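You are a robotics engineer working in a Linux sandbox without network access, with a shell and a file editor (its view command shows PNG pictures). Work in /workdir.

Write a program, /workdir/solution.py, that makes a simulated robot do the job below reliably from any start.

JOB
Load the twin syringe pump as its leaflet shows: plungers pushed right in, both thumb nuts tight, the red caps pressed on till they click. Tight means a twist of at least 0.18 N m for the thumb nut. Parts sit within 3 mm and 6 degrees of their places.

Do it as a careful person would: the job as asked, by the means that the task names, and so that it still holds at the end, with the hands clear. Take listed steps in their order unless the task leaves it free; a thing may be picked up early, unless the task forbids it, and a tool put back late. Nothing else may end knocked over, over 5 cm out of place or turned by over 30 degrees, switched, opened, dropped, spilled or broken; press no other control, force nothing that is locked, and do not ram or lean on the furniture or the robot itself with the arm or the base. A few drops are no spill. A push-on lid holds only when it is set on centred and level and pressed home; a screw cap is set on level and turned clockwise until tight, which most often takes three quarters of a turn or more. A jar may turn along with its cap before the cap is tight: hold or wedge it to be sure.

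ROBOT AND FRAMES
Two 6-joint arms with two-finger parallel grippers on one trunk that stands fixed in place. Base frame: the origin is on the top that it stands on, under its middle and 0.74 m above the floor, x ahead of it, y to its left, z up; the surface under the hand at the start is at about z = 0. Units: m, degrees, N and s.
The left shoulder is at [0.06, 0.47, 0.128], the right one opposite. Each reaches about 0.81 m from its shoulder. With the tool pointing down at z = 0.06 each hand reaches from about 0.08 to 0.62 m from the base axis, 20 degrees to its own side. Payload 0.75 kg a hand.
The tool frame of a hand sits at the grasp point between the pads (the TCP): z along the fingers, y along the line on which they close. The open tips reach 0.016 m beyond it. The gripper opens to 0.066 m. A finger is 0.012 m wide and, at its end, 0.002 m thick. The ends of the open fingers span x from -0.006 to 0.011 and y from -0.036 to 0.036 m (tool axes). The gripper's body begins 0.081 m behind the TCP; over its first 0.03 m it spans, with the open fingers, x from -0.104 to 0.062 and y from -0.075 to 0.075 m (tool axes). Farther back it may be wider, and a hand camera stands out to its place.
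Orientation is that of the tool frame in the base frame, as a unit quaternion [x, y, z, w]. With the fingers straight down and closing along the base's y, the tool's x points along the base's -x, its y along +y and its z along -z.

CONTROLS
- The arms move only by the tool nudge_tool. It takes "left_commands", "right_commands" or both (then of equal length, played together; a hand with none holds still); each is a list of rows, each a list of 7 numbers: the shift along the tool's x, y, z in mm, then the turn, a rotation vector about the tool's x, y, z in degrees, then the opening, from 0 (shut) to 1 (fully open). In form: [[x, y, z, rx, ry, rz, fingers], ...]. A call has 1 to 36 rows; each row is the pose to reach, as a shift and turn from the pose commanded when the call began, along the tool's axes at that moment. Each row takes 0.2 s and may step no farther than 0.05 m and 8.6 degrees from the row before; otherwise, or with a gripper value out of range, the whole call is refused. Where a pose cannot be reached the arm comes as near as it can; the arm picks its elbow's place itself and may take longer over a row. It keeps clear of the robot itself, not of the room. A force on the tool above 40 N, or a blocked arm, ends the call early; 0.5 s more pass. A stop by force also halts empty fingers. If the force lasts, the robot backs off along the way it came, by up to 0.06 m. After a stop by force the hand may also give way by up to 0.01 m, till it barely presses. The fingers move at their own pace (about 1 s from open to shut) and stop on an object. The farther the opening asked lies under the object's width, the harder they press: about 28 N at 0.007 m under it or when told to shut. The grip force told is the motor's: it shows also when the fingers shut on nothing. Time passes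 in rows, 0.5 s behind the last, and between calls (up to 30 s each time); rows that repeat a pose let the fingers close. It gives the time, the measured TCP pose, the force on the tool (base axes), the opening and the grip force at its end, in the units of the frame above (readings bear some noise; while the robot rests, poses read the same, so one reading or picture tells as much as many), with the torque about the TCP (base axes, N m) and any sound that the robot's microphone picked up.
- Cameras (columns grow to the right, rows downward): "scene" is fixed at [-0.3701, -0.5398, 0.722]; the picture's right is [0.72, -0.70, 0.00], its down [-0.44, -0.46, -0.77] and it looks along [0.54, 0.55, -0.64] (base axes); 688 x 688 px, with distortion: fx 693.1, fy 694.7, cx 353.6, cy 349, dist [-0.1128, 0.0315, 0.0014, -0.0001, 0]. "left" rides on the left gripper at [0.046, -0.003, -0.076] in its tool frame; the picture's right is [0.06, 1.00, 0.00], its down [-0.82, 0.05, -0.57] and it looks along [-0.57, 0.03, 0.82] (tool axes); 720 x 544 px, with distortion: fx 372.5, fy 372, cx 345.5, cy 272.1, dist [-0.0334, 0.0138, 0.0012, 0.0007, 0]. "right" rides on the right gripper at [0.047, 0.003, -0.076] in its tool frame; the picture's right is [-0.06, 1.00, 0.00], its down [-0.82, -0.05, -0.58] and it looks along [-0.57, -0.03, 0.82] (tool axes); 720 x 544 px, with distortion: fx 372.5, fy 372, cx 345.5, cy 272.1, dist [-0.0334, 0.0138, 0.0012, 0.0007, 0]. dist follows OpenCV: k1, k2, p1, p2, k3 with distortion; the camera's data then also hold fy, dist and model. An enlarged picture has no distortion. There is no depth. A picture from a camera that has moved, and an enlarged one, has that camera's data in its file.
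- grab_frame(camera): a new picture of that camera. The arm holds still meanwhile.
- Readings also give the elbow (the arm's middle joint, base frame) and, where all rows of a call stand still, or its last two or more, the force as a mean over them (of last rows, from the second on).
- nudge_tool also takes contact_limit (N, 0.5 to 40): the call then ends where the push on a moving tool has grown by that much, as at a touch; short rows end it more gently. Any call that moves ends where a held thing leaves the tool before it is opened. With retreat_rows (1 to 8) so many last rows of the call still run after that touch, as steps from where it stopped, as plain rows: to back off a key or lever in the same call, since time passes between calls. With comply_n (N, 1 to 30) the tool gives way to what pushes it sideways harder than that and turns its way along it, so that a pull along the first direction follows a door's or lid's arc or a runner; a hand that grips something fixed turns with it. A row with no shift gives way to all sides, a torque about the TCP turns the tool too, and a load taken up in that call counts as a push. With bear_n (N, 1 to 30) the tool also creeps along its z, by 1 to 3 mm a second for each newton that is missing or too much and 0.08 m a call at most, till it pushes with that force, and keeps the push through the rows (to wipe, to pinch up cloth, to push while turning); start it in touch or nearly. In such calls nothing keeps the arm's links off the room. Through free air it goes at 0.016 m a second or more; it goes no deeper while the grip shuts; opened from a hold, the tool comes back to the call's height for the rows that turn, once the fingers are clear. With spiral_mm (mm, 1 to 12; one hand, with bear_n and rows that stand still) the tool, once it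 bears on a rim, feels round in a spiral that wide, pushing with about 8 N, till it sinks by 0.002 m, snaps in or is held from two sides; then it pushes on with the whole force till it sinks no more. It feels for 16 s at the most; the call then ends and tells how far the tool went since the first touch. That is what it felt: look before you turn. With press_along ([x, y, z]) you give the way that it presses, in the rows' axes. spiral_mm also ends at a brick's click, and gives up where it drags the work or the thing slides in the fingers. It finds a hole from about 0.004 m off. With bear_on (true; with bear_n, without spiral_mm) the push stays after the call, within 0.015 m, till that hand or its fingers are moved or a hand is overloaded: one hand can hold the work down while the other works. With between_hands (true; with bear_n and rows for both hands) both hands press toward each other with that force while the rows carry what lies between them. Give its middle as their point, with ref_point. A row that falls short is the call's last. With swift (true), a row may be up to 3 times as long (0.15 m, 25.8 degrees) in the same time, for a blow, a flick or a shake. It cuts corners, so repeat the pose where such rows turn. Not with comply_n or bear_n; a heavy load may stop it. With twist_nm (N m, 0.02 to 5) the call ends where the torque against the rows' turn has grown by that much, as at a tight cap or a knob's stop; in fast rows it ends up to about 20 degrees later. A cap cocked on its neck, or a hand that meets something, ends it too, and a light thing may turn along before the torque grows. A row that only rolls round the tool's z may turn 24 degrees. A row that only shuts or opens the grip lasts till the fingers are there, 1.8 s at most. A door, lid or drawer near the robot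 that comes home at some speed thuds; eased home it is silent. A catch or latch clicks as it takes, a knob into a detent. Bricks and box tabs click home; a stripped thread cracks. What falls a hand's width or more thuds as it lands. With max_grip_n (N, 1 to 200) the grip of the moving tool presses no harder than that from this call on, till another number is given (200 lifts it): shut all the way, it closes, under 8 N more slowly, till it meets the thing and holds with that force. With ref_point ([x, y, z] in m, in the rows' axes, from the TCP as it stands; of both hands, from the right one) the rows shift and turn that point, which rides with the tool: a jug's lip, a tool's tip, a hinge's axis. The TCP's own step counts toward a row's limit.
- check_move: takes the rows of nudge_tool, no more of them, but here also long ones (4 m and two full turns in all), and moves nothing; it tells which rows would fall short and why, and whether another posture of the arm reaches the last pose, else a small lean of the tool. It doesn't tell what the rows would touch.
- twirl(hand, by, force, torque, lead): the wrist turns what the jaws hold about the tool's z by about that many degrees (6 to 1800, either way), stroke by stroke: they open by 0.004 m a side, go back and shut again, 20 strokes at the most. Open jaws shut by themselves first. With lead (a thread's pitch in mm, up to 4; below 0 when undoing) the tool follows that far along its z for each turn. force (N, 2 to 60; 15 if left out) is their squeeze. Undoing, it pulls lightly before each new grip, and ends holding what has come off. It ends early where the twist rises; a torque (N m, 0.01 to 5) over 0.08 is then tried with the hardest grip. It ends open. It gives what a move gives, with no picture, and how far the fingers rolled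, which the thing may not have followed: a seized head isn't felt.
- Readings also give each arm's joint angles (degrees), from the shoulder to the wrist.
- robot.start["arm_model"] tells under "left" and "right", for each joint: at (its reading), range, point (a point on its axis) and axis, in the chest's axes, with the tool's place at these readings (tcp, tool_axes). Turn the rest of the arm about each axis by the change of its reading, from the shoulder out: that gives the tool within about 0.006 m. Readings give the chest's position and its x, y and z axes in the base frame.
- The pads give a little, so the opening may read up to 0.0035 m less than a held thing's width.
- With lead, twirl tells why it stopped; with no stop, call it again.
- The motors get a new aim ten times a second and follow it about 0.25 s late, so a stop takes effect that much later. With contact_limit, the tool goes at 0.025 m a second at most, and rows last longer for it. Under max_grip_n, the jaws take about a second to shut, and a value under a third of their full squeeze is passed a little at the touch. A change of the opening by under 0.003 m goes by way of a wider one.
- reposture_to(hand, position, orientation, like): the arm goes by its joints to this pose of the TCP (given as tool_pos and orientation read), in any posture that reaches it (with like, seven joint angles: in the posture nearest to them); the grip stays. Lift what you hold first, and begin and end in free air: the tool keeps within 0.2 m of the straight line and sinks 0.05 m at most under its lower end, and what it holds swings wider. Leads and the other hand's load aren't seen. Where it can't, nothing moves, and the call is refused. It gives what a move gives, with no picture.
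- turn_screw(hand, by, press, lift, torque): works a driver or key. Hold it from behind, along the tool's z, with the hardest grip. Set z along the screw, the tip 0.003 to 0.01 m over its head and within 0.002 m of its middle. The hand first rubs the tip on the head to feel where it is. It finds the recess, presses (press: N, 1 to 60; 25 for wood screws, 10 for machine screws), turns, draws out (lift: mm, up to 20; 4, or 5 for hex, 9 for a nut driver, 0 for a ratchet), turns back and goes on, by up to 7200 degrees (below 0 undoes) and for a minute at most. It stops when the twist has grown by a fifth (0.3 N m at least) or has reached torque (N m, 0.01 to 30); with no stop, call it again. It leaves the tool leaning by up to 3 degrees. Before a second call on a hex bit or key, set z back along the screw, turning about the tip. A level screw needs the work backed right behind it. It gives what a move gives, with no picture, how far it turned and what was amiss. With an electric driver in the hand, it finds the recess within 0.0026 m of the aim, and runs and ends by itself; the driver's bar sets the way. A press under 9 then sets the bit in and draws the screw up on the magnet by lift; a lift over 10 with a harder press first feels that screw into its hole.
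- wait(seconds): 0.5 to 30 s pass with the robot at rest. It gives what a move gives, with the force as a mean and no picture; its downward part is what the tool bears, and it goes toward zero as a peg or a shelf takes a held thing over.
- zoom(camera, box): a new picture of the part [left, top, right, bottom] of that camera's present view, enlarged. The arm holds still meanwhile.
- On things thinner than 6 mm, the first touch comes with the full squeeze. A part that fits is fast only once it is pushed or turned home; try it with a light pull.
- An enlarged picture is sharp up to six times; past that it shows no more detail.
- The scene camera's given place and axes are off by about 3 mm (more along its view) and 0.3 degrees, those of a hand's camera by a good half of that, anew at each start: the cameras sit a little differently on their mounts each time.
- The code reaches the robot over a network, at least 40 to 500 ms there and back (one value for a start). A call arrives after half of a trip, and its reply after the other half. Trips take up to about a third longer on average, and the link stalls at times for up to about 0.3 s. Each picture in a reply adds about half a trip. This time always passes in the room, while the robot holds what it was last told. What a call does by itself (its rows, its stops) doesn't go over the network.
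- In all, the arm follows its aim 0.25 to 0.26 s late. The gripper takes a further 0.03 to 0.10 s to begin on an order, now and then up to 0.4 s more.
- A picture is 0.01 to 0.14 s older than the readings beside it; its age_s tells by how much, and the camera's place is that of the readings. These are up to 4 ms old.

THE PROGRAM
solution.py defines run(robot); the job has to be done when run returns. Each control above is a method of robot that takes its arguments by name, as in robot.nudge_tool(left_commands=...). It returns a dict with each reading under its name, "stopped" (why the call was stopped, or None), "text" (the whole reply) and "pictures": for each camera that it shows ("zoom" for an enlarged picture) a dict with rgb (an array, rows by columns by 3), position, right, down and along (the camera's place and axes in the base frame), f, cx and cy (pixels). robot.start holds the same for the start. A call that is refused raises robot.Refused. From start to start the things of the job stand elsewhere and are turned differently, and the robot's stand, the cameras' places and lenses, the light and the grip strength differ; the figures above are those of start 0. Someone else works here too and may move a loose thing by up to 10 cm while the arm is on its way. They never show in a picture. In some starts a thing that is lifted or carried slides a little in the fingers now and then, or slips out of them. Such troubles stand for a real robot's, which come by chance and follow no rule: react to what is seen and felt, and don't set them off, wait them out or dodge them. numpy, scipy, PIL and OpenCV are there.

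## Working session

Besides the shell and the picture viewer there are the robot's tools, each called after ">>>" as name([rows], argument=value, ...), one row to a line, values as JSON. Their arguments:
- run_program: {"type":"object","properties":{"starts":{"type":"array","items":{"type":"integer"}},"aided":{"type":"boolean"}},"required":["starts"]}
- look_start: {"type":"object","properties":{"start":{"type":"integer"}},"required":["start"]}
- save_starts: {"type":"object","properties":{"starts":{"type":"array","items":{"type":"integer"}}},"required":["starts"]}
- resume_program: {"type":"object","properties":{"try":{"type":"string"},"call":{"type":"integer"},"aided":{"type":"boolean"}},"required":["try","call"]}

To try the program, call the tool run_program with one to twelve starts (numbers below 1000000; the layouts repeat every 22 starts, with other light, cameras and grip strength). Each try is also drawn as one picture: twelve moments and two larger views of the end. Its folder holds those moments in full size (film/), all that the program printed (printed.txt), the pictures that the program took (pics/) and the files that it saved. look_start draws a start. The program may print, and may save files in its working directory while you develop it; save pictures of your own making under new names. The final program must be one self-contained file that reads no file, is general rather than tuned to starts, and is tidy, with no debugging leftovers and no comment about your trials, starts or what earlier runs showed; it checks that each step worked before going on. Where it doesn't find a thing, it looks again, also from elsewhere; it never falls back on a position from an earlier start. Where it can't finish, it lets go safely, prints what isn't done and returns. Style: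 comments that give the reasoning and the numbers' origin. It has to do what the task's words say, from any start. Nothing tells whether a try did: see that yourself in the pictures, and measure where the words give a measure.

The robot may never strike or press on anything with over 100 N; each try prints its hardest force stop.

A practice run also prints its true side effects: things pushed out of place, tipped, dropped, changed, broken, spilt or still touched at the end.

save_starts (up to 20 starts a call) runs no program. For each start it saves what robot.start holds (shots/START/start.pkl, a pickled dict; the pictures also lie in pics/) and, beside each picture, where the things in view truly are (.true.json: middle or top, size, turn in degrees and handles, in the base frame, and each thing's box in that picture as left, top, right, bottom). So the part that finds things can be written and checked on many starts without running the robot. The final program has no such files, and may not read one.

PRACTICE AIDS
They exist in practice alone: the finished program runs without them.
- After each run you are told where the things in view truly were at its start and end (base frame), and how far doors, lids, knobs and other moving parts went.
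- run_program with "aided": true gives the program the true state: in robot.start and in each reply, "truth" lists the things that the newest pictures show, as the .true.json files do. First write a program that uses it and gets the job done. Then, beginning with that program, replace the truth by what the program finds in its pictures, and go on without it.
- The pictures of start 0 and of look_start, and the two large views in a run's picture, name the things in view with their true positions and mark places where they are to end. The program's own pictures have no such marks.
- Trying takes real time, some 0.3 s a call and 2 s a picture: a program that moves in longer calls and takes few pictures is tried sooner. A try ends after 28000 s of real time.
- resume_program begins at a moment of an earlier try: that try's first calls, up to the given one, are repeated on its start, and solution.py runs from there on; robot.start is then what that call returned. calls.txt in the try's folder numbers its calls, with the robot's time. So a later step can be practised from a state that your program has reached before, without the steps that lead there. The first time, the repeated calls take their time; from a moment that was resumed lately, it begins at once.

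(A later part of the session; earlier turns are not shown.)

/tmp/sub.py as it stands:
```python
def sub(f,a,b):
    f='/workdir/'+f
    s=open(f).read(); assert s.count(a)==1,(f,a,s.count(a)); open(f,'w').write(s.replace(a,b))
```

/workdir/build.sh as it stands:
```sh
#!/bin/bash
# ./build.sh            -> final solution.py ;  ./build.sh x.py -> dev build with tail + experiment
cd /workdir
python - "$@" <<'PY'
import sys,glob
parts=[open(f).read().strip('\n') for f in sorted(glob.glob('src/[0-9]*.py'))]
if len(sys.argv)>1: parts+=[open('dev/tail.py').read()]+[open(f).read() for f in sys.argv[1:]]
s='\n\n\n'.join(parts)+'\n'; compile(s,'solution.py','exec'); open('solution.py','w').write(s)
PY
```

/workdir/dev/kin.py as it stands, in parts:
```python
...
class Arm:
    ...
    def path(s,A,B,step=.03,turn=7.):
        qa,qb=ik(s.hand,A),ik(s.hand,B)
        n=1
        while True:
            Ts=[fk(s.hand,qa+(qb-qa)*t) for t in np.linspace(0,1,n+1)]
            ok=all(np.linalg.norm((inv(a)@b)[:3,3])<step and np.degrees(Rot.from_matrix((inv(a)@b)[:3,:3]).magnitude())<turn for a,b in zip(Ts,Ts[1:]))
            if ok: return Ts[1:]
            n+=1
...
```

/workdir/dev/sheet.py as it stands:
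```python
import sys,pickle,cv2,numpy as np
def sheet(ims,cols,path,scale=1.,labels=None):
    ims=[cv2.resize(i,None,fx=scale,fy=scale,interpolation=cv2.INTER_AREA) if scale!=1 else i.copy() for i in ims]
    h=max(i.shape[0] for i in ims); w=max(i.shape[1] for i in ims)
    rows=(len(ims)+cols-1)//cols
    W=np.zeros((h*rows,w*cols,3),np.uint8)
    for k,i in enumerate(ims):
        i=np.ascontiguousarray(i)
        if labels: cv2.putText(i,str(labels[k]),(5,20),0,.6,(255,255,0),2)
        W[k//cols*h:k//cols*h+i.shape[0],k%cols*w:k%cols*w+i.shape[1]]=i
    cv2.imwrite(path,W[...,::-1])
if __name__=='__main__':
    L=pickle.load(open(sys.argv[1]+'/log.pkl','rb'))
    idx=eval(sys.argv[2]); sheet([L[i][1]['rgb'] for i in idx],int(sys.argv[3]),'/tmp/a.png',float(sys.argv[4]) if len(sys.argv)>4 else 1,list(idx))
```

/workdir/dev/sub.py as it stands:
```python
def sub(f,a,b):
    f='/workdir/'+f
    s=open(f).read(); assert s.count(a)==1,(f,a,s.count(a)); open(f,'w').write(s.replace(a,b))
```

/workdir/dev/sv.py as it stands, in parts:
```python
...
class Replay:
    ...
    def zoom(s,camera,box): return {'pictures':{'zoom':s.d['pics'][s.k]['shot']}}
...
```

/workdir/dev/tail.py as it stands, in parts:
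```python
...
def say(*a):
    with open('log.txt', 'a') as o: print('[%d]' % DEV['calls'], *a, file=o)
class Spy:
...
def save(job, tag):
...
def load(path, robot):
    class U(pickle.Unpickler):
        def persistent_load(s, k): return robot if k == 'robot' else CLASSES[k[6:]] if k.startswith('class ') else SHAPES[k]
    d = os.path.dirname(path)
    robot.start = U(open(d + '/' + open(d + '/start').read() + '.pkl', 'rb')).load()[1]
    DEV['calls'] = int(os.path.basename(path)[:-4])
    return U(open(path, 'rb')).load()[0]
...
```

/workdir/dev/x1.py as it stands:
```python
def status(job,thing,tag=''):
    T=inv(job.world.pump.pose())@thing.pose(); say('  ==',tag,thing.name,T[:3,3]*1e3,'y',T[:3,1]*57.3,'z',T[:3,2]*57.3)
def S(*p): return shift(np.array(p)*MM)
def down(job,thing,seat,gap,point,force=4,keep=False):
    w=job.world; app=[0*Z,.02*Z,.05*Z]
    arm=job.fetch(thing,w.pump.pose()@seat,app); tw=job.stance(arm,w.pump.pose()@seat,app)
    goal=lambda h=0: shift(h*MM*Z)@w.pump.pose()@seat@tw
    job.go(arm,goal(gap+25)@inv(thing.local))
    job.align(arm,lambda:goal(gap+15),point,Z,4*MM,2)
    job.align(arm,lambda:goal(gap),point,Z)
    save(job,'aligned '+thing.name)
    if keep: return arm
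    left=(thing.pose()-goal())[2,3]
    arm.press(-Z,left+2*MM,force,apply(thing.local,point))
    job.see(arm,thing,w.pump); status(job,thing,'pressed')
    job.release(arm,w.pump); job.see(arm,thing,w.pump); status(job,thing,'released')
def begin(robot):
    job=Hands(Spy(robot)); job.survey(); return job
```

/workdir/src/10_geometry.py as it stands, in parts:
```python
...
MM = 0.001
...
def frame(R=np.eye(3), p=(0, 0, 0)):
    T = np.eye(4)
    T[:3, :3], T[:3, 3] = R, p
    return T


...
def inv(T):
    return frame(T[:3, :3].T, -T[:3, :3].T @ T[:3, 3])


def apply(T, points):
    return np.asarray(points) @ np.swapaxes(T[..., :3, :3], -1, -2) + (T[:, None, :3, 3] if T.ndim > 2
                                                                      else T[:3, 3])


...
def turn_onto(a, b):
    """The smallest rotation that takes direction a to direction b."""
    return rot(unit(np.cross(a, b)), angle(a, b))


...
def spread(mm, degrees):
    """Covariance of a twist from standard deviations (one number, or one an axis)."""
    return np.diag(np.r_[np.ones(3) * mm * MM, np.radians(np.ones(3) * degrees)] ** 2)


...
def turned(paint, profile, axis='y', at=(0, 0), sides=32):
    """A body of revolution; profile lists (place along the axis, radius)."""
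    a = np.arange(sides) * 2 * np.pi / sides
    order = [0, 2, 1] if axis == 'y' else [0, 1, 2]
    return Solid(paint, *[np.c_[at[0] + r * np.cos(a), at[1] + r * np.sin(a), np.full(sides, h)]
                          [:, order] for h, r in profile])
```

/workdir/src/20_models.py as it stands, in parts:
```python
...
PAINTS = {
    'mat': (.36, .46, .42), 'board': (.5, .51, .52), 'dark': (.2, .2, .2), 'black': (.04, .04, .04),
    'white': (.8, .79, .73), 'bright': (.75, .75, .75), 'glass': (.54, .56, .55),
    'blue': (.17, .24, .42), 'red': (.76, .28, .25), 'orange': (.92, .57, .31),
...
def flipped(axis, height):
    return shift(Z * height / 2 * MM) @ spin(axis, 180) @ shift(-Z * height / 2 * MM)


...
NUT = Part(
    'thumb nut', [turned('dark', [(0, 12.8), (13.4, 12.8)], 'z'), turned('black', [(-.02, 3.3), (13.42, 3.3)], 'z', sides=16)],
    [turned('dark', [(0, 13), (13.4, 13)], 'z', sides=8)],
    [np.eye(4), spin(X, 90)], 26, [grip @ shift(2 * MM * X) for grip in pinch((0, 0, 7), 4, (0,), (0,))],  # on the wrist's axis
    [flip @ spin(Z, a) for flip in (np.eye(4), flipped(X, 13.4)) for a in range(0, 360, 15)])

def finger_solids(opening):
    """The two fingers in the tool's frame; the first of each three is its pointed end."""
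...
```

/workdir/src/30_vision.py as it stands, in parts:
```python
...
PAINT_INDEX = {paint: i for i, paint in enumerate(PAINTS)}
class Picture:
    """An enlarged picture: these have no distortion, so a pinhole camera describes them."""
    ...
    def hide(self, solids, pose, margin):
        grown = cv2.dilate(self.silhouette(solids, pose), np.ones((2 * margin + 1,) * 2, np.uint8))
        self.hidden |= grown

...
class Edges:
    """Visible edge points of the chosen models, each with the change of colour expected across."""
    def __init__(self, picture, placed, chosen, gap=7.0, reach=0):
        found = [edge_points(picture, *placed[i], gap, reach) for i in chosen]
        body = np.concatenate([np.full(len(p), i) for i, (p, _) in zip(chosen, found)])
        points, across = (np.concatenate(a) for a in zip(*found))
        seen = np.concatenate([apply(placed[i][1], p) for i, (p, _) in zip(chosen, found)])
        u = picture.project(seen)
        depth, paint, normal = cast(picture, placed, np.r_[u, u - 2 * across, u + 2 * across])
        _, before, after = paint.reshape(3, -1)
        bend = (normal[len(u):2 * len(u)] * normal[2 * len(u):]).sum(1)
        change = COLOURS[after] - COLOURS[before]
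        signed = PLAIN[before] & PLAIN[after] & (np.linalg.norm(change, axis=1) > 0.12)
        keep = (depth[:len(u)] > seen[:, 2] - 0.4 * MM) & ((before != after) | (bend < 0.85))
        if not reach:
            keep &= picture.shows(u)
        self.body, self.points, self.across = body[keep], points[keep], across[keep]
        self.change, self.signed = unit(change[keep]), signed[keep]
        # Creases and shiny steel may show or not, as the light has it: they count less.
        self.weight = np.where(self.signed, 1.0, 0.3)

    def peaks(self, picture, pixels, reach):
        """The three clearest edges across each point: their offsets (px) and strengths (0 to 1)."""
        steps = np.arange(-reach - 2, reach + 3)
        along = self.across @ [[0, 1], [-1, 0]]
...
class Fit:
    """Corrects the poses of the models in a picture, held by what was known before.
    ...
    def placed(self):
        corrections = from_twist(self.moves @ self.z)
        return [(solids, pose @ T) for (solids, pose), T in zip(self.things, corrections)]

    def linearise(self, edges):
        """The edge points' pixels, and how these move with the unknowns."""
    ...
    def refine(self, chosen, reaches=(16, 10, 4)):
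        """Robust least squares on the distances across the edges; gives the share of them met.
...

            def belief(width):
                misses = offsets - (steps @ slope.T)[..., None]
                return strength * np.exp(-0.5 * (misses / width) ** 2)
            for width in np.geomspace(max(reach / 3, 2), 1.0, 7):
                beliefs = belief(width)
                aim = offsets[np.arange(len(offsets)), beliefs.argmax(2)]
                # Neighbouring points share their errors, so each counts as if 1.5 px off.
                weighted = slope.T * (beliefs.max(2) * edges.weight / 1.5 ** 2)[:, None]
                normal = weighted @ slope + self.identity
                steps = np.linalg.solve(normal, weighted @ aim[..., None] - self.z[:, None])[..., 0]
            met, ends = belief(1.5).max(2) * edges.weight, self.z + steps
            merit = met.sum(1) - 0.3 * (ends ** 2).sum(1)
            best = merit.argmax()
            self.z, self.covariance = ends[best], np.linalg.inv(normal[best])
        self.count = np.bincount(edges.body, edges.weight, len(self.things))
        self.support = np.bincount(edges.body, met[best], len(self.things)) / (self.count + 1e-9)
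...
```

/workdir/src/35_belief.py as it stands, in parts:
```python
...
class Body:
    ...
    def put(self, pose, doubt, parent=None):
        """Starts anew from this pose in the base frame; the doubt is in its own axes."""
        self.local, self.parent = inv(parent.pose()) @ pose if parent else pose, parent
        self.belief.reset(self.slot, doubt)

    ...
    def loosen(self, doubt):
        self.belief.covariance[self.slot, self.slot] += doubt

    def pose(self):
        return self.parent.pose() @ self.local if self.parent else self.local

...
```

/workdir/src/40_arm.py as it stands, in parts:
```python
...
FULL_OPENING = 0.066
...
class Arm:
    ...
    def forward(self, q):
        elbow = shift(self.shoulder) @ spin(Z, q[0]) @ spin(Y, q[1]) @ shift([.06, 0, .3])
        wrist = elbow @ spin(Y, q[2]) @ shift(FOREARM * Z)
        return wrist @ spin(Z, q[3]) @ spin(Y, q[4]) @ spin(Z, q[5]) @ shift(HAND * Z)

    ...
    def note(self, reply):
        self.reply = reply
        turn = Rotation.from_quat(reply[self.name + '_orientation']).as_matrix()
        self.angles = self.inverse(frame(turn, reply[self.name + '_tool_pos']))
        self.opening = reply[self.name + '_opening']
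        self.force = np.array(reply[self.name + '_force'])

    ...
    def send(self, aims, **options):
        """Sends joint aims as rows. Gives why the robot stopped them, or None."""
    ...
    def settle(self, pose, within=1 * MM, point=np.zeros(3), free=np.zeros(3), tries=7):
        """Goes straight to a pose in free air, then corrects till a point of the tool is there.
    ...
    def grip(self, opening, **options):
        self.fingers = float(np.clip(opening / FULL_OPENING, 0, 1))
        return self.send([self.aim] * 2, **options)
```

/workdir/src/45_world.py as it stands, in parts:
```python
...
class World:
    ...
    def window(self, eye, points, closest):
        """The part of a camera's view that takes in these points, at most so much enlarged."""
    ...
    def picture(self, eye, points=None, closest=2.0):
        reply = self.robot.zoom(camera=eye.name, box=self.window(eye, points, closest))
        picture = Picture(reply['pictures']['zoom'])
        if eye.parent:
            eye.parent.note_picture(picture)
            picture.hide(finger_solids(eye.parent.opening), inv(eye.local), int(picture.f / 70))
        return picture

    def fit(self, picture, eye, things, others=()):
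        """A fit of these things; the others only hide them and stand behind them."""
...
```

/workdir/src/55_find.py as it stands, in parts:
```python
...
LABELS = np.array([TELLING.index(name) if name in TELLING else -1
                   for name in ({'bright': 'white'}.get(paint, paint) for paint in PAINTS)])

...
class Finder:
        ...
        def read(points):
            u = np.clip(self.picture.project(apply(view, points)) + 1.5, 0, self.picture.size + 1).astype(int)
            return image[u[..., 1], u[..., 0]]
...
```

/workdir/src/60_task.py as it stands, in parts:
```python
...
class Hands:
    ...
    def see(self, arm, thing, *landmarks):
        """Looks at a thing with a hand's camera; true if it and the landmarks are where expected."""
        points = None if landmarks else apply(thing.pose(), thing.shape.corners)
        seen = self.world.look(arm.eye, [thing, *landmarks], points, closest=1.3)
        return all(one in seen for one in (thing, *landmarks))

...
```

View /workdir/runs/021_start0/film.png

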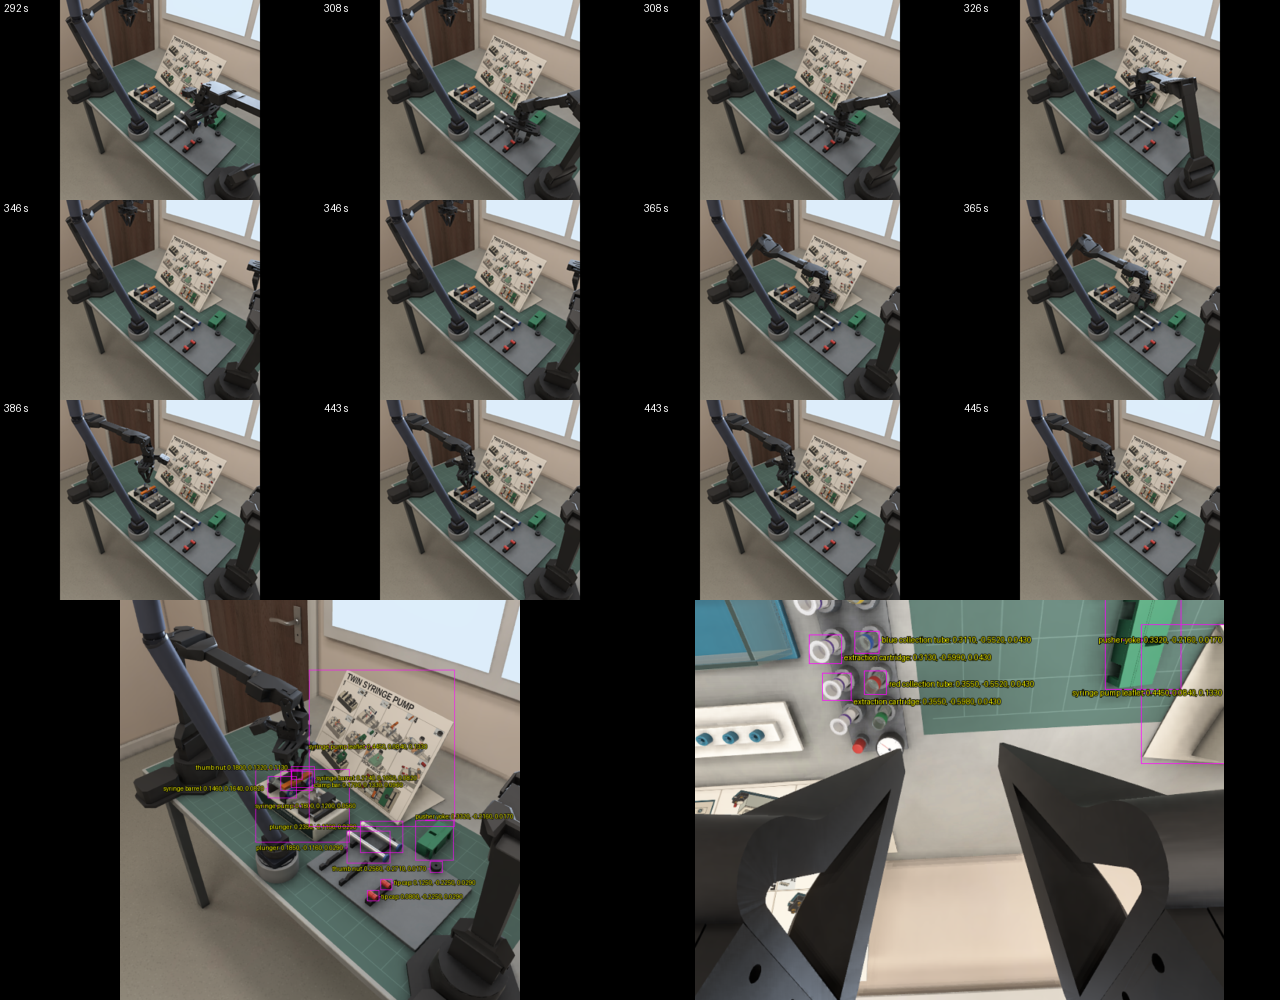

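```bash
cd /workdir && cat > dev/x3.py <<'E'
def brief(r,h='left'):
    return ' | '.join(l for l in r['text'].split('\n') if not l.startswith(('right' if h=='left' else 'left','chest',h+'_elbow',h+'_orient')))
def run(robot):
    job=load('/workdir/runs/020_start0/ck/243.pkl',Spy(robot)); w=job.world; arm=w.left; nut=arm.load
    save(job,'start')
    nut.put(nut.pose(),spread(1,1),w.pump); arm.load=None
    for k in (dict(by=60),dict(by=200),dict(by=200,lead=1),dict(by=400,lead=1,force=25),dict(by=400,lead=1,torque=.25)):
        r=job.robot.twirl(hand='left',**k)
        say(k,brief(r))
        arm.note(r); arm.aim=arm.angles; arm.play=np.zeros(6); arm.fingers=arm.opening/FULL_OPENING
        nut.loosen(spread([.1,.1,1],.1))
        job.see(arm,nut,w.pump); status(job,nut,'twirled')
        job.robot.zoom(camera='scene',box=w.window(w.scene,apply(nut.pose(),NUT.corners),6))
        save(job,'tw')
E
./build.sh dev/x1.py dev/x3.py
```

```text
(no output)
```

>>> resume_program(try="020_start0", call=243)

```text
start 0: the program ran to its end; ended at 774 s after 15 calls; force stops 0; side effects: none; picture: runs/022_start0/film.png
truly, at the start (base frame, m): syringe pump middle [0.18, 0.12, 0.056], turned -90.0 degrees; syringe barrel middle [0.08, -0.114, 0.029], turned -95.0 degrees; plunger middle [0.185, -0.116, 0.029], turned -94.0 degrees; syringe barrel middle [0.13, -0.113, 0.029], turned -93.0 degrees; plunger middle [0.235, -0.116, 0.029], turned -78.0 degrees; clamp bar middle [-0.011, -0.247, 0.005], turned -135.0 degrees; pusher yoke middle [0.332, -0.216, 0.017], turned 94.0 degrees; tip cap middle [0.08, -0.225, 0.029], turned 0.0 degrees; thumb nut middle [0.161, -0.234, 0.017], turned -99.0 degrees; tip cap middle [0.125, -0.225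, 0.029], turned 0.0 degrees; thumb nut middle [0.256, -0.271, 0.017], turned 79.0 degrees; green collection tube middle [0.399, -0.552, 0.043], turned -90.0 degrees; red collection tube middle [0.355, -0.552, 0.043], turned -90.0 degrees; vacuum gauge middle [0.449, -0.552, 0.03], turned -90.0 degrees; blue collection tube middle [0.311, -0.552, 0.043], turned -90.0 degrees; extraction cartridge middle [0.399, -0.6, 0.043], turned -90.0 degrees
truly, at the end (base frame, m): syringe pump middle [0.18, 0.117, 0.056], turned -89.0 degrees; syringe barrel middle [0.146, 0.161, 0.082], turned 1.0 degrees; plunger middle [0.185, -0.116, 0.029], turned -87.0 degrees; syringe barrel middle [0.214, 0.161, 0.082], turned -142.0 degrees; plunger middle [0.235, -0.116, 0.029], turned -86.0 degrees; clamp bar middle [0.18, 0.129, 0.096], turned -92.0 degrees; pusher yoke middle [0.332, -0.216, 0.017], turned 94.0 degrees; tip cap middle [0.08, -0.225, 0.029], turned 0.0 degrees; thumb nut middle [0.18, 0.129, 0.113], turned -13.0 degrees; tip cap middle [0.125, -0.225, 0.029], turned 0.0 degrees; thumb nut middle [0.256, -0.271, 0.017], turned 79.0 degrees; syringe pump leaflet middle [0.445, 0.084, 0.133], turned -98.0 degrees; blue collection tube middle [0.311, -0.552, 0.043], turned -90.0 degrees; red collection tube middle [0.355, -0.552, 0.043], turned -90.0 degrees; extraction cartridge middle [0.313, -0.599, 0.043], turned -90.0 degrees; extraction cartridge middle [0.355, -0.598, 0.043], turned -90.0 degrees
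```

```bash
cd /workdir && cut -c1-420 runs/022_start0/log.txt; ls runs/022_start0/pics | tail -4
```

```text
[243] CHECKPOINT start
[244] {'by': 60} time_s: 477.4 | left_tool_pos: [0.1866, 0.1246, 0.1115] | left_force: [-1.6, 6.5, -0.8] | left_mean force: [-1.38, 5.84, -0.73] | left_ft_torque: [-0.11, 0.01, -0.06] | left_opening: 0.0658 | left_finger_force: 0.1 | left_joint angles: [71.8, 5.3, 0.0, 106.3, -3.8, 67.9, -111.5] | fingers rolled: 10.0 | strokes: 3
[245] look left pump 0.79/322 board 0.68/14 thumb 0.60/60 cam [ 0.1 -1.1 -0.9 -0.5  0.1  0.1] 0.3s
[245]   == twirled thumb nut [-0.3 11.8 99.7] y [49.6 28.7  0.7] z [-0.3 -0.9 57.3]
[246] CHECKPOINT tw
[247] {'by': 200} time_s: 563.7 | left_tool_pos: [0.1827, 0.1225, 0.1144] | left_force: [-2.4, 1.1, 4.3] | left_mean force: [-2.22, 0.4, 3.16] | left_ft_torque: [-0.09, -0.07, 0.06] | left_opening: 0.0659 | left_finger_force: 0.1 | left_joint angles: [73.2, 5.0, 0.0, 106.2, -5.2, 68.0, -175.3] | fingers rolled: 19.0 | strokes: 3
[248] look left pump 0.70/294 thumb 0.65/57 cam [-0.3 -0.7 -0.8 -0.1  0.3 -0. ] 1.5s
[248]   == twirled thumb nut [  0.2  11.8 100.6] y [49.6 28.7  0.8] z [-0.6 -0.6 57.3]
[249] CHECKPOINT tw
[250] STOPPED twirl the arm has no room for the strokes
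[250] {'by': 200, 'lead': 1} time_s: 600.4 | left_tool_pos: [0.1843, 0.1206, 0.1149] | left_force: [4.0, -2.5, -0.5] | left_ft_torque: [-0.12, 0.08, 0.15] | left_opening: 0.0228 | left_finger_force: 13.9 | left_joint angles: [73.5, 5.6, 0.0, 105.3, -6.2, 68.7, -175.1] | fingers rolled: 3.0 | strokes: 3 | stopped: the arm has no room for the strokes
[251] look left pump 0.69/277 thumb 0.55/32 cam [-0.3 -0.2 -0.4 -0.1  0.   0.1] 0.6s
[251]   == twirled thumb nut [  0.4  11.8 100.4] y [49.6 28.6  0.8] z [-0.7 -0.4 57.3]
[252] CHECKPOINT tw
[253] STOPPED twirl it turns too hard, or the strokes slip, at about 0.45 N m
[253] {'by': 400, 'lead': 1, 'force': 25} time_s: 688.9 | left_tool_pos: [0.1833, 0.1194, 0.115] | left_force: [-0.4, 0.7, -0.8] | left_mean force: [-1.66, 0.13, -1.16] | left_ft_torque: [-0.16, -0.03, 0.1] | left_opening: 0.0659 | left_finger_force: 0.0 | left_joint angles: [73.5, 5.9, 0.0, 104.9, -5.8, 69.1, -174.3] | fingers rolled: 27.0 | strokes: 3 | stopped: it turns too hard, or the strokes slip, at about 0.45
[254] look left pump 0.68/291 thumb 0.61/55 cam [-0.3  1.2  1.7 -0.2 -0.4  0.5] 1.1s
[254]   == twirled thumb nut [  0.3  11.7 100.3] y [49.7 28.6  0.8] z [-0.7 -0.4 57.3]
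[255] CHECKPOINT tw
[256] STOPPED twirl the twist at the wrist rose to the torque asked for
[256] {'by': 400, 'lead': 1, 'torque': 0.25} time_s: 772.5 | left_tool_pos: [0.1914, 0.1197, 0.1121] | left_force: [-0.5, 3.5, -1.3] | left_mean force: [-0.88, 4.34, -0.85] | left_ft_torque: [-0.18, 0.04, 0.14] | left_opening: 0.0659 | left_finger_force: 0.1 | left_joint angles: [72.8, 7.8, 0.0, 103.1, -6.7, 71.1, 13.6] | fingers rolled: 20.0 | strokes: 4 | stopped: the twist at the wrist rose to the torque asked for
[257] look left pump 0.83/268 board 0.79/68 thumb 0.63/65 cam [ 1.3 -2.8 -1.9 -0.4 -0.3  0.3] 0.4s
[257]   == twirled thumb nut [ 0.1 12.1 99.4] y [49.7 28.6  0.7] z [-0.7 -0.2 57.3]
[258] CHECKPOINT tw
307_zoom.json
307_zoom.png
308_zoom.json
308_zoom.png
```

```bash
cd /workdir
cat > dev/x3.py <<'E'
def tz(arm):
    return -np.array(arm.reply[arm.name+'_ft_torque'])@arm.forward(arm.angles)[:3,2]
def roll(arm,by,step=12,**k):
    n=int(abs(by)/step)+1
    return arm.send(list(np.linspace(arm.aim,arm.aim+[0,0,0,0,0,by],n+1)[1:]) if abs(by)<170 else None,**k)
def rep(arm,tag=''):
    say(tag,'q5 %.1f lag %.2f tz %.2f'%(arm.angles[5],arm.aim[5]-arm.angles[5],tz(arm)),'F',arm.force,'p',arm.pose()[:3,3]*1e3,'op %.1f'%(arm.opening*1e3))
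def run(robot):
    job=load('/workdir/runs/020_start0/ck/243.pkl',Spy(robot)); w=job.world; arm=w.left; nut=arm.load
    save(job,'start'); rep(arm)
    for k in range(8):
        roll(arm,20); rep(arm,'turn')
    job.see(arm,nut,w.pump); status(job,nut,'turned')
    nut.put(nut.pose(),spread(.5,.5),w.pump); arm.load=None
    for s in range(2):
        arm.grip(.036); rep(arm,'open')
        while arm.aim[5]>-150:
            roll(arm,-min(160,arm.aim[5]+155),20); rep(arm,'back')
        roll(arm,8); rep(arm,'free')
        for k in range(2):
            job.see(arm,nut,w.pump); status(job,nut,'open')
            here=arm.pose(); goal=frame(turn_onto(here[:3,2],-Z)@here[:3,:3],apply(w.pump.pose(),[0,.012,.0995+.003+.016]))
            arm.settle(goal,.6*MM,np.array([0,0,.012]),Z)
        rep(arm,'settled'); arm.grip(0); rep(arm,'shut')
        for k in range(5):
            roll(arm,60); rep(arm,'turn')
        save(job,'stroke')
    job.robot.zoom(camera='scene',box=w.window(w.scene,apply(nut.pose(),NUT.corners),6))
E
./build.sh dev/x1.py dev/x3.py
```

```text
(no output)
```

>>> resume_program(try="020_start0", call=243)

```text
start 0: the program ran to its end; ended at 459 s after 38 calls; force stops 0; side effects: sp nut0 is still touched; picture: runs/023_start0/film.png
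truly, at the start (base frame, m): syringe pump middle [0.18, 0.12, 0.056], turned -90.0 degrees; syringe barrel middle [0.08, -0.114, 0.029], turned -95.0 degrees; plunger middle [0.185, -0.116, 0.029], turned -94.0 degrees; syringe barrel middle [0.13, -0.113, 0.029], turned -93.0 degrees; plunger middle [0.235, -0.116, 0.029], turned -78.0 degrees; clamp bar middle [-0.011, -0.247, 0.005], turned -135.0 degrees; pusher yoke middle [0.332, -0.216, 0.017], turned 94.0 degrees; tip cap middle [0.08, -0.225, 0.029], turned 0.0 degrees; thumb nut middle [0.161, -0.234, 0.017], turned -99.0 degrees; tip cap middle [0.125, -0.225, 0.029], turned 0.0 degrees; thumb nut middle [0.256, -0.271, 0.017], turned 79.0 degrees; green collection tube middle [0.399, -0.552, 0.043], turned -90.0 degrees; red collection tube middle [0.355, -0.552, 0.043], turned -90.0 degrees; vacuum gauge middle [0.449, -0.552, 0.03], turned -90.0 degrees; blue collection tube middle [0.311, -0.552, 0.043], turned -90.0 degrees; extraction cartridge middle [0.399, -0.6, 0.043], turned -90.0 degrees
truly, at the end (base frame, m): syringe pump middle [0.18, 0.12, 0.056], turned -90.0 degrees; syringe barrel middle [0.146, 0.164, 0.082], turned -85.0 degrees; plunger middle [0.185, -0.116, 0.029], turned -87.0 degrees; syringe barrel middle [0.214, 0.165, 0.082], turned -85.0 degrees; plunger middle [0.235, -0.116, 0.029], turned -86.0 degrees; clamp bar middle [0.179, 0.133, 0.096], turned -91.0 degrees; pusher yoke middle [0.332, -0.216, 0.017], turned 94.0 degrees; tip cap middle [0.08, -0.225, 0.029], turned 0.0 degrees; thumb nut middle [0.18, 0.132, 0.112], turned 34.0 degrees; tip cap middle [0.125, -0.225, 0.029], turned 0.0 degrees; thumb nut middle [0.256, -0.271, 0.017], turned 79.0 degrees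; syringe pump leaflet middle [0.445, 0.084, 0.133], turned -98.0 degrees; blue collection tube middle [0.311, -0.552, 0.043], turned -90.0 degrees; red collection tube middle [0.355, -0.552, 0.043], turned -90.0 degrees; extraction cartridge middle [0.313, -0.599, 0.043], turned -90.0 degrees; extraction cartridge middle [0.355, -0.598, 0.043], turned -90.0 degrees
```

```bash
cd /workdir && cut -c1-150 runs/023_start0/log.txt; ls runs/023_start0/pics | tail -1
```

```text
[243] CHECKPOINT start
[243]  q5 -9.0 lag 0.39 tz -0.05 F [-1.2  8.  -0.4] p [180.1 129.4 129.5] op 24.6
[244] turn q5 10.3 lag 1.09 tz 0.10 F [ 0.   1.  -2.9] p [180.6 127.4 129. ] op 24.4
[245] turn q5 30.6 lag 0.80 tz 0.08 F [-0.7  1.7 -2.2] p [180.1 127.5 129.2] op 24.4
[246] turn q5 50.5 lag 0.93 tz 0.09 F [-2.3  6.7 -3.2] p [179.3 127.8 129.1] op 24.4
[247] turn q5 70.5 lag 0.93 tz 0.13 F [-0.2 -1.5  1.3] p [179.  127.7 129.2] op 24.4
[248] turn q5 90.4 lag 1.07 tz 0.11 F [-0.1  0.2  0.6] p [178.5 128.2 129.1] op 24.4
[249] turn q5 110.4 lag 1.04 tz 0.16 F [-0.1  1.4  0.4] p [178.  128.8 129. ] op 24.4
[250] turn q5 130.2 lag 1.27 tz 0.09 F [-1.1  3.5  1.5] p [177.9 129.5 128.9] op 24.4
[251] turn q5 150.7 lag 0.69 tz 0.10 F [-1.2  3.7  1. ] p [178.5 130.4 128.8] op 24.4
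[252] look left pump 0.76/345 thumb 0.20/38 | pump 0.76/345 cam [-0.5 -1.5 -1.3 -0.4  0.3  0.3] 1.4s
[252]   == turned thumb nut [-1.9 12.8 99.6] y [-36.7 -44.    0.8] z [-0.2  1.2 57.3]
[253] open q5 151.2 lag 0.25 tz 0.07 F [-1.6  5.5 -0.9] p [180.5 128.  128.9] op 36.0
[254] back q5 -8.2 lag -0.34 tz -0.14 F [-1.3  3.8 -1. ] p [180.9 127.7 129. ] op 36.0
[255] back q5 -154.8 lag -0.17 tz -0.08 F [-1.6  4.7 -1.5] p [180.3 127.2 128.9] op 36.0
[256] free q5 -147.6 lag 0.59 tz 0.08 F [-1.4  2.1 -0.4] p [180.3 126.8 129. ] op 36.0
[257] look left pump 0.71/238 thumb 0.61/51 cam [ 0.7 -0.4 -0.5  0.2 -0.2  0. ] 1.2s
[257]   == open thumb nut [-0.7 12.5 99.7] y [-36.7 -44.    0.8] z [-0.1  1.1 57.3]
[259] look left pump 0.70/239 thumb 0.60/53 cam [-0.2  0.1  0.   0.   0.1  0.1] 0.5s
[259]   == open thumb nut [-0.5 12.4 99.8] y [-36.7 -44.    0.7] z [-0.1  1.  57.3]
[259] settled q5 -147.5 lag 1.11 tz 0.11 F [-1.3  1.1  1.7] p [180.6 128.1 125.3] op 36.0
[260] shut q5 -147.1 lag 0.67 tz 0.07 F [-2.1  3.1  2.1] p [180.4 128.6 124.8] op 23.5
[261] turn q5 -87.3 lag 0.87 tz 0.07 F [-2.6 -0.3  2.7] p [180.6 128.7 124.7] op 23.5
[262] turn q5 -27.4 lag 0.98 tz 0.15 F [-1.5  3.3  0.4] p [180.5 128.6 124.5] op 23.5
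[263] turn q5 32.8 lag 0.77 tz 0.10 F [-2.7  1.1  1.4] p [180.5 128.5 124.4] op 23.5
[264] turn q5 92.8 lag 0.79 tz 0.11 F [-2.1  0.7  0.8] p [180.4 128.6 124.2] op 23.5
[265] turn q5 152.9 lag 0.72 tz 0.10 F [-1.8  0.7  0.8] p [180.4 128.4 123.8] op 23.5
[265] CHECKPOINT stroke
[266] open q5 153.1 lag 0.47 tz 0.14 F [-3.8  4.3 -0.6] p [181.  130.  123.9] op 35.7
[267] back q5 -6.3 lag -0.17 tz -0.10 F [-0.6  0.7  1.3] p [181.6 130.  123.6] op 35.7
[268] back q5 -154.6 lag -0.42 tz -0.14 F [-1.7  2.1  0.5] p [181.9 129.9 123.4] op 35.7
[269] free q5 -147.9 lag 0.89 tz 0.13 F [-1.1  2.   0.7] p [182.4 130.  123.3] op 35.7
[270] look left pump 0.70/240 thumb 0.58/51 cam [-0.   0.2 -0.3  0.   0.   0. ] 0.6s
[270]   == open thumb nut [-0.5 12.2 99.6] y [-36.7 -44.    0.7] z [-0.1  1.  57.3]
[274] look left pump 0.70/238 thumb 0.62/54 cam [-0.2 -0.   0.1  0.   0.   0. ] 0.6s
[274]   == open thumb nut [-0.4 12.2 99.5] y [-36.7 -44.    0.6] z [-0.1  0.9 57.3]
[274] settled q5 -147.4 lag 0.23 tz -0.09 F [-1.2  3.2 -3.4] p [180.8 128.1 125.3] op 35.7
[275] shut q5 -147.2 lag -0.01 tz -0.01 F [0.6 0.9 0.3] p [180.6 128.  125.6] op 23.8
[276] turn q5 -88.0 lag 0.83 tz 0.11 F [-1.8  2.7 -0.7] p [180.3 128.2 125.5] op 23.8
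[277] turn q5 -28.3 lag 1.15 tz 0.11 F [-1.6  3.   0.8] p [180.1 129.  125.6] op 23.8
[278] turn q5 31.9 lag 0.93 tz 0.15 F [-1.1  1.9  0.5] p [180.5 129.1 125.6] op 23.8
[279] turn q5 91.8 lag 1.04 tz 0.07 F [ 1.  -0.8  0.4] p [181.  128.6 125.5] op 23.8
[280] turn q5 152.1 lag 0.73 tz 0.08 F [-1.4  3.8  0.5] p [180.9 128.1 125.5] op 23.8
[280] CHECKPOINT stroke
328_zoom.png
```

```bash
cd /workdir && python - <<'E'
import json,glob
d=json.load(open(glob.glob('shots/0/pics/*scene.true.json')[0]))
for t in d if isinstance(d,list) else d['things']: print({k:v for k,v in t.items() if k not in('box',)})
E
cat dev/faces.py; python - <<'E'
import sys; sys.path.insert(0,'/workdir/dev')
from sheet import sheet
import cv2,pickle
def raw(r,i): return cv2.imdecode(pickle.load(open(f'/workdir/runs/{r}_start0/v/{i:04d}.pkl','rb'))['jpg'],1)[...,::-1]
up=lambda a,k:cv2.resize(a,None,fx=k,fy=k,interpolation=cv2.INTER_CUBIC)
a=cv2.imread('/workdir/runs/023_start0/pics/328_zoom.png')[...,::-1]; b=cv2.imread('/workdir/runs/022_start0/pics/308_zoom.png')[...,::-1]
sheet([up(raw('020',183)[190:360,280:450],3),up(a[260:430,270:440],3),up(b[260:430,270:440],3)],3,'/tmp/a.png',.9)
E
```

```text
{'name': 'syringe pump', 'centre': [0.18, 0.12, 0.056], 'size': [0.25, 0.125, 0.112], 'yaw': -90.0, 'tilt': 0, 'foot_top_z': [0.0, 0.113]}
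{'name': 'syringe barrel', 'centre': [0.08, -0.114, 0.029], 'size': [0.03, 0.03, 0.099], 'yaw': -95.0, 'tilt': 90, 'foot_top_z': [0.014, 0.044]}
{'name': 'plunger', 'centre': [0.185, -0.116, 0.029], 'size': [0.022, 0.022, 0.125], 'yaw': -94.0, 'tilt': 90, 'foot_top_z': [0.018, 0.04]}
{'name': 'syringe barrel', 'centre': [0.13, -0.113, 0.029], 'size': [0.03, 0.03, 0.099], 'yaw': -93.0, 'tilt': 90, 'foot_top_z': [0.014, 0.044]}
{'name': 'plunger', 'centre': [0.235, -0.116, 0.029], 'size': [0.022, 0.022, 0.125], 'yaw': -78.0, 'tilt': 90, 'foot_top_z': [0.018, 0.04]}
{'name': 'clamp bar', 'centre': [-0.011, -0.247, 0.005], 'size': [0.016, 0.096, 0.009], 'yaw': -135.0, 'tilt': 0, 'foot_top_z': [0.0, 0.009]}
{'name': 'pusher yoke', 'centre': [0.332, -0.216, 0.017], 'size': [0.044, 0.104, 0.035], 'yaw': 94.0, 'tilt': 0, 'foot_top_z': [0.0, 0.035]}
{'name': 'tip cap', 'centre': [0.08, -0.225, 0.029], 'size': [0.013, 0.013, 0.022], 'yaw': 0.0, 'tilt': 90, 'foot_top_z': [0.021, 0.037]}
{'name': 'thumb nut', 'centre': [0.161, -0.234, 0.017], 'size': [0.026, 0.026, 0.014], 'yaw': -99.0, 'tilt': 0, 'foot_top_z': [0.01, 0.024]}
{'name': 'tip cap', 'centre': [0.125, -0.225, 0.029], 'size': [0.013, 0.013, 0.022], 'yaw': 0.0, 'tilt': 90, 'foot_top_z': [0.021, 0.037]}
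{'name': 'thumb nut', 'centre': [0.256, -0.271, 0.017], 'size': [0.026, 0.026, 0.014], 'yaw': 79.0, 'tilt': 0, 'foot_top_z': [0.01, 0.024]}
{'name': 'green collection tube', 'centre': [0.399, -0.552, 0.043], 'size': [0.016, 0.016, 0.075], 'yaw': -90.0, 'tilt': 0, 'foot_top_z': [0.005, 0.08]}
{'name': 'red collection tube', 'centre': [0.355, -0.552, 0.043], 'size': [0.016, 0.016, 0.075], 'yaw': -90.0, 'tilt': 0, 'foot_top_z': [0.005, 0.08]}
{'name': 'vacuum gauge', 'centre': [0.449, -0.552, 0.03], 'size': [0.04, 0.04, 0.036], 'yaw': -90.0, 'tilt': 0, 'foot_top_z': [0.012, 0.048]}
{'name': 'blue collection tube', 'centre': [0.311, -0.552, 0.043], 'size': [0.016, 0.016, 0.075], 'yaw': -90.0, 'tilt': 0, 'foot_top_z': [0.005, 0.08]}
{'name': 'extraction cartridge', 'centre': [0.399, -0.6, 0.043], 'size': [0.022, 0.022, 0.075], 'yaw': -90.0, 'tilt': 3, 'foot_top_z': [0.004, 0.081]}
# measures how far each face of a model truly lies from the model.  faces.py SHAPE run1 run2 .. (uses v/*.pkl)
exec(open('/workdir/dev/lib.py').read())
say=lambda *a:None
shape=globals()[sys.argv[1]]; SH={s.name:s for s in list(globals().values()) if isinstance(s,Shape)}
groups={}; gid=[]
for i,s in enumerate(shape.solids):
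    g=[]
    for f,n in enumerate(s.normals):
        many=len(s.normals)>14
        ax=np.abs(s.normals[0]).argmax()
        key=(i,'side%d'%round(n[ax]*3)) if many and f>1 and shape is not PUMP or many and i>0 and f>1 else (i,'%+.1f %+.1f %+.1f @%.1f'%(*n,s.offsets[f]*1e3))
        g.append(groups.setdefault(key,len(groups)))
    gid.append(np.array(g))
G=len(groups); H=np.zeros((G,G)); b=np.zeros(G); N=0
files=[f for r in sys.argv[2:] for f in sorted(glob.glob(f'/workdir/runs/{r}*/v/*.pkl'))]
for fn in files:
    d=pickle.load(open(fn,'rb'))
    for k,(name,T,_,seen,par) in enumerate(d['things']):
        if name!=shape.name or not seen: continue
        p=Picture(dict(d['shot'],rgb=cv2.imdecode(d['jpg'],1)[...,::-1]))
        if d['opening'] is not None: p.hide(finger_solids(d['opening']),inv(d['mount']),int(p.f/70))
        th=[(shape.solids,T)]+[(SH[t[0]].solids,t[1]) for j,t in enumerate(d['things']) if j!=k]
        mv=np.zeros((len(th),6,6)); mv[0]=np.sqrt(spread(1.0,0.7)); fit=Fit(p,th,mv)
        if fit.refine([0],(4,))<0.6 or fit.count[0]<60: continue
        e=Edges(p,fit.placed(),[0],5.); u,flow=fit.linearise(e); off,st=e.peaks(p,u,6)
        w=st*np.exp(-.5*(off/3)**2); j=w.argmax(1); off=off[np.arange(len(j)),j]; w=w.max(1)*e.weight
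        pose=fit.placed()[0][1]; P=apply(pose,e.points); J=np.zeros((len(P),G))
        g3=np.einsum('na,nak->nk',e.across,np.concatenate([np.tile(np.eye(2),(len(P),1,1)),-(P[:,:2]/P[:,2:])[...,None]],2))*p.f/P[:,2:]@pose[:3,:3]
        done=np.zeros(len(P),bool)
        for s,g in zip(shape.solids,gid):
            D=e.points@s.normals.T-s.offsets; on=np.flatnonzero((np.abs(D.max(1))<2e-6)&((np.abs(D)<2e-6).sum(1)>=2)&~done); done[on]=True
            for n in on:
                f=np.argsort(-D[n])[:2]; m=g3[n]@np.linalg.pinv(s.normals[f],1e-3)*MM
                np.add.at(J[n],g[f],m)
        A=np.c_[np.einsum('nak,na->nk',flow,e.across),J]; M=(A.T*w)@A; v=(A.T*w)@off
        M[:6,:6]+=np.eye(6); K=np.linalg.solve(M[:6,:6],M[:6,6:]); H+=M[6:,6:]-M[6:,:6]@K; b+=v[6:]-K.T@v[:6]; N+=1
R=H+np.eye(G)*np.median(np.diag(H)[np.diag(H)>0])*0.03; x=np.linalg.solve(R,b); print(N,'pictures')
last=None
for (i,k),g in groups.items():
    if H[g,g]>20 and abs(x[g])>0.12:
        print(('\n%d %s: '%(i,shape.solids[i].paint) if i!=last else '')+'[%s] %+.2f '%(k,x[g]),end=''); last=i
print()
```

View /tmp/a.png

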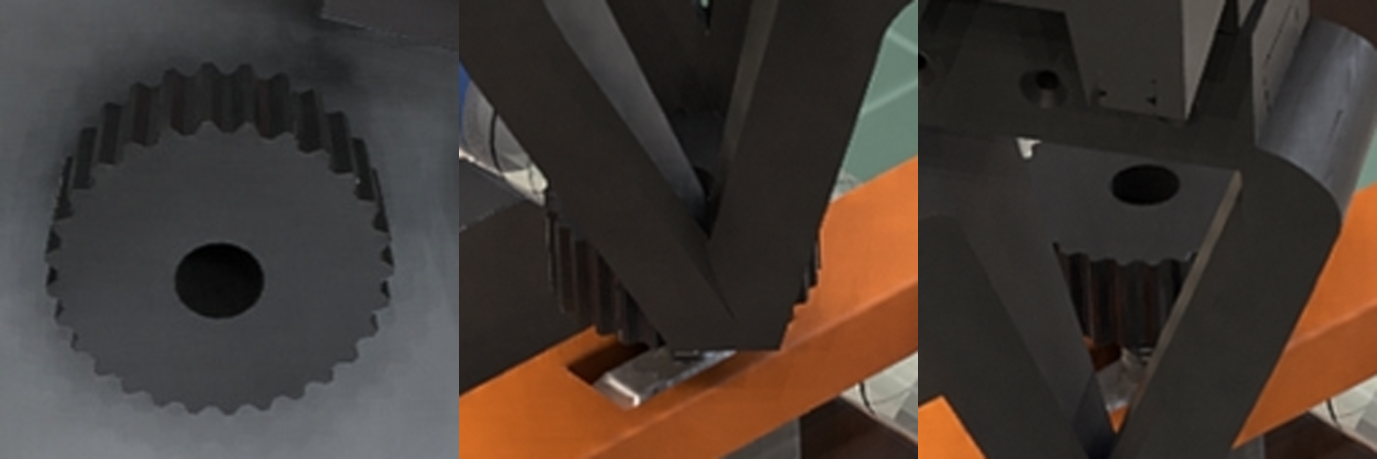

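```bash
cd /workdir && python - <<'E'
exec(open('dev/sub.py').read())
sub('src/20_models.py',"""'board': (.5, .51, .52), 'dark': (.2, .2, .2), 'black': (.04, .04, .04),
""","""'board': (.5, .51, .52), 'dark': (.2, .2, .2), 'knurled': (.2, .2, .2),
    'black': (.04, .04, .04), """)
sub('src/20_models.py',"""'black': (.04, .04, .04),     'white'""","""'black': (.04, .04, .04), 'white'""")
sub('src/20_models.py',"""[turned('dark', [(0, 12.8), (13.4, 12.8)], 'z'), turned('black', [(-.02, 3.3), (13.42, 3.3)], 'z', sides=16)],
    [turned('dark', [(0, 13), (13.4, 13)], 'z', sides=8)],""","""[turned('knurled', [(2, 12.6), (14, 12.6)], 'z'), turned('black', [(1.98, 3.25), (14.02, 3.25)], 'z', sides=16)],
    [turned('dark', [(0, 13), (14, 13)], 'z', sides=8)],""")
sub('src/20_models.py',"flipped(X, 13.4)","flipped(X, 14)")
sub('src/55_find.py',"{'bright': 'white'}","{'bright': 'white', 'knurled': 'dark'}")
sub('src/30_vision.py',"""        self.weight = np.where(self.signed, 1.0, 0.3)
""","""        self.weight = np.where(self.signed, 1.0, 0.3)
        # A knurl's teeth stand 0.45 mm to either side of its model's outline.
        knurl, hole = ((before == PAINT_INDEX[p]) | (after == PAINT_INDEX[p]) for p in ('knurled', 'black'))
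        self.ripple = ((knurl & ~hole) * 0.45 * MM * picture.f / seen[:, 2])[keep]
""")
sub('src/30_vision.py',"""                return strength * np.exp(-0.5 * (misses / width) ** 2)""","""                return strength * np.exp(-0.5 * misses ** 2 / (width ** 2 + edges.ripple[:, None] ** 2))""")
sub('src/30_vision.py',"edges.weight / 1.5 ** 2)[:, None]","edges.weight / (1.5 ** 2 + edges.ripple ** 2))[:, None]")
E
cat > /tmp/t.py <<'E'
exec(open('/workdir/dev/lib.py').read())
say=lambda *a:None
SH={s.name:s for s in list(globals().values()) if isinstance(s,Shape)}
pics=[]
for r,ids in (('020',(178,181,183,189,191,207,214,217,219,227,230,235,243)),('023',(257,270))):
  for i in ids:
    d=pickle.load(open(f'/workdir/runs/{r}_start0/v/{i:04d}.pkl','rb'))
    p=Picture(dict(d['shot'],rgb=cv2.imdecode(d['jpg'],1)[...,::-1])); p.hide(finger_solids(d['opening']),inv(d['mount']),int(p.f/70))
    k=[j for j,t in enumerate(d['things']) if t[0]=='thumb nut'][0]; pics.append((i,p,d,k))
for lo,R,h in ((0,12.6,3.25),(2,12.6,3.25),(3,12.6,3.25),(4,12.6,3.25),(3,12.4,3.25),(3,12.6,3.1),(3,12.6,3.4)):
    sol=[turned('knurled', [(lo, R), (14, R)], 'z'), turned('black', [(lo-.02, h), (14.02, h)], 'z', sides=16)]
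    out=[];zs=[]
    for i,p,d,k in pics:
        T=d['things'][k][1]
        if (d['cam']@T)[2,2]<0: T=T@flipped(X,13.4)
        th=[(sol,T)]+[(SH[t[0]].solids,t[1]) for j,t in enumerate(d['things']) if j!=k]
        mv=np.zeros((len(th),6,6)); mv[0]=np.sqrt(spread(2.5,0.7)); fit=Fit(p,th,mv); fit.refine([0]); out.append(fit.support[0]); zs.append((d['cam']@fit.placed()[0][1])[2,3]*1e3)
    print(lo,R,h,np.mean(out).round(3),(np.array(out)*100).astype(int)); print('      ',np.round(zs,1))
E
python /tmp/t.py
```

```text
0 12.6 3.25 0.656 [72 69 64 73 76 61 58 60 63 57 61 63 67 66 66]
       [ 10.7   9.4  10.4  55.3  38.3  -0.6   1.    0.9  -2.3  47.  144.3 110.7 107.2 107.3 106.5]
2 12.6 3.25 0.696 [73 74 68 77 79 63 60 65 66 66 67 70 71 70 69]
       [ 10.8  10.2  10.1  56.1  39.1   0.2   0.9   0.4  -2.3  45.  144.1 110.9 104.7 106.4 105.8]
3 12.6 3.25 0.716 [73 75 71 77 78 64 62 65 66 70 70 73 75 75 73]
       [ 11.4  10.6  10.3  57.1  40.1   0.3   0.9   0.6  -2.2  45.  144.7 111.4 105.5 106.7 106.1]
4 12.6 3.25 0.732 [74 76 74 77 79 63 63 66 66 74 72 73 77 78 78]
       [ 11.5  11.   10.7  57.3  40.9   1.    1.3   1.1  -1.8  45.9 145.  112.1 106.3 107.1 106.6]
3 12.4 3.25 0.717 [72 75 70 79 80 64 60 65 66 70 71 73 74 74 74]
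       [ 12.6  11.7  11.2  57.9  40.9   1.7   2.3   1.8  -1.3  46.2 145.3 112.3 106.6 107.6 107. ]
3 12.6 3.1 0.692 [72 72 69 72 76 62 60 64 62 65 67 71 73 73 72]
       [ 11.5  10.8  10.3  56.9  40.    0.6   1.2   1.   -2.   45.2 144.9 111.6 105.6 106.8 106.3]
3 12.6 3.4 0.714 [73 74 70 79 79 63 60 64 65 71 69 73 75 74 73]
       [ 11.2  10.3   9.9  56.6  39.8   0.    0.7   0.4  -2.6  44.7 144.3 111.2 105.3 106.6 105.9]
```

```bash
cd /workdir && sed -i 's/^for lo,R,h in .*/ims=[]\nfor lo,R,h in ((5,12.6,3.3),(6,12.6,3.3),(4,12.6,3.3)):/' /tmp/t.py && cat >> /tmp/t.py <<'E'
from sheet import sheet
for i,p,d,k in [pics[j] for j in (2,6,11,13)]:
    T=d['things'][k][1]
    if (d['cam']@T)[2,2]<0: T=T@flipped(X,13.4)
    th=[(sol,T)]+[(SH[t[0]].solids,t[1]) for j,t in enumerate(d['things']) if j!=k]
    mv=np.zeros((len(th),6,6)); mv[0]=np.sqrt(spread(2.5,0.7)); fit=Fit(p,th,mv); fit.refine([0])
    e=Edges(p,fit.placed(),[0],5); u,_=fit.linearise(e); c=u.mean(0).astype(int)-80
    im=cv2.resize(p.rgb[c[1]:c[1]+160,c[0]:c[0]+160],None,fx=2.25,fy=2.25,interpolation=cv2.INTER_CUBIC); im=np.clip(im*1.5,0,255).astype(np.uint8)
    off,st=e.peaks(p,u,4); m=(st*np.exp(-.5*off**2/(2.25+e.ripple[:,None]**2))).max(1)
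    for q,s,mm in zip((u-c+.5)*2.25,e.signed,m): cv2.circle(im,tuple(q.astype(int)),1+int(s),(0,255,0) if mm>.6 else (255,0,0),-1)
    ims.append(im)
sheet(ims,4,'/tmp/a.png')
E
python /tmp/t.py
```

```text
5 12.6 3.3 0.737 [76 77 76 74 76 63 62 67 67 75 73 76 77 80 80]
       [ 11.8  11.2  11.   58.2  41.4   1.2   1.3   1.3  -1.8  46.7 145.5 112.3 106.6 107.6 106.9]
6 12.6 3.3 0.723 [74 74 73 71 72 63 61 66 65 75 72 75 75 80 79]
       [ 12.   11.5  11.4  59.   42.2   1.4   1.4   1.6  -1.6  47.5 145.9 113.3 107.8 108.  107.3]
4 12.6 3.3 0.733 [74 76 74 77 79 63 62 66 66 74 73 73 77 79 78]
       [ 11.4  10.9  10.6  57.3  40.9   0.9   1.2   0.9  -2.   45.7 144.9 112.  106.2 107.1 106.5]
```

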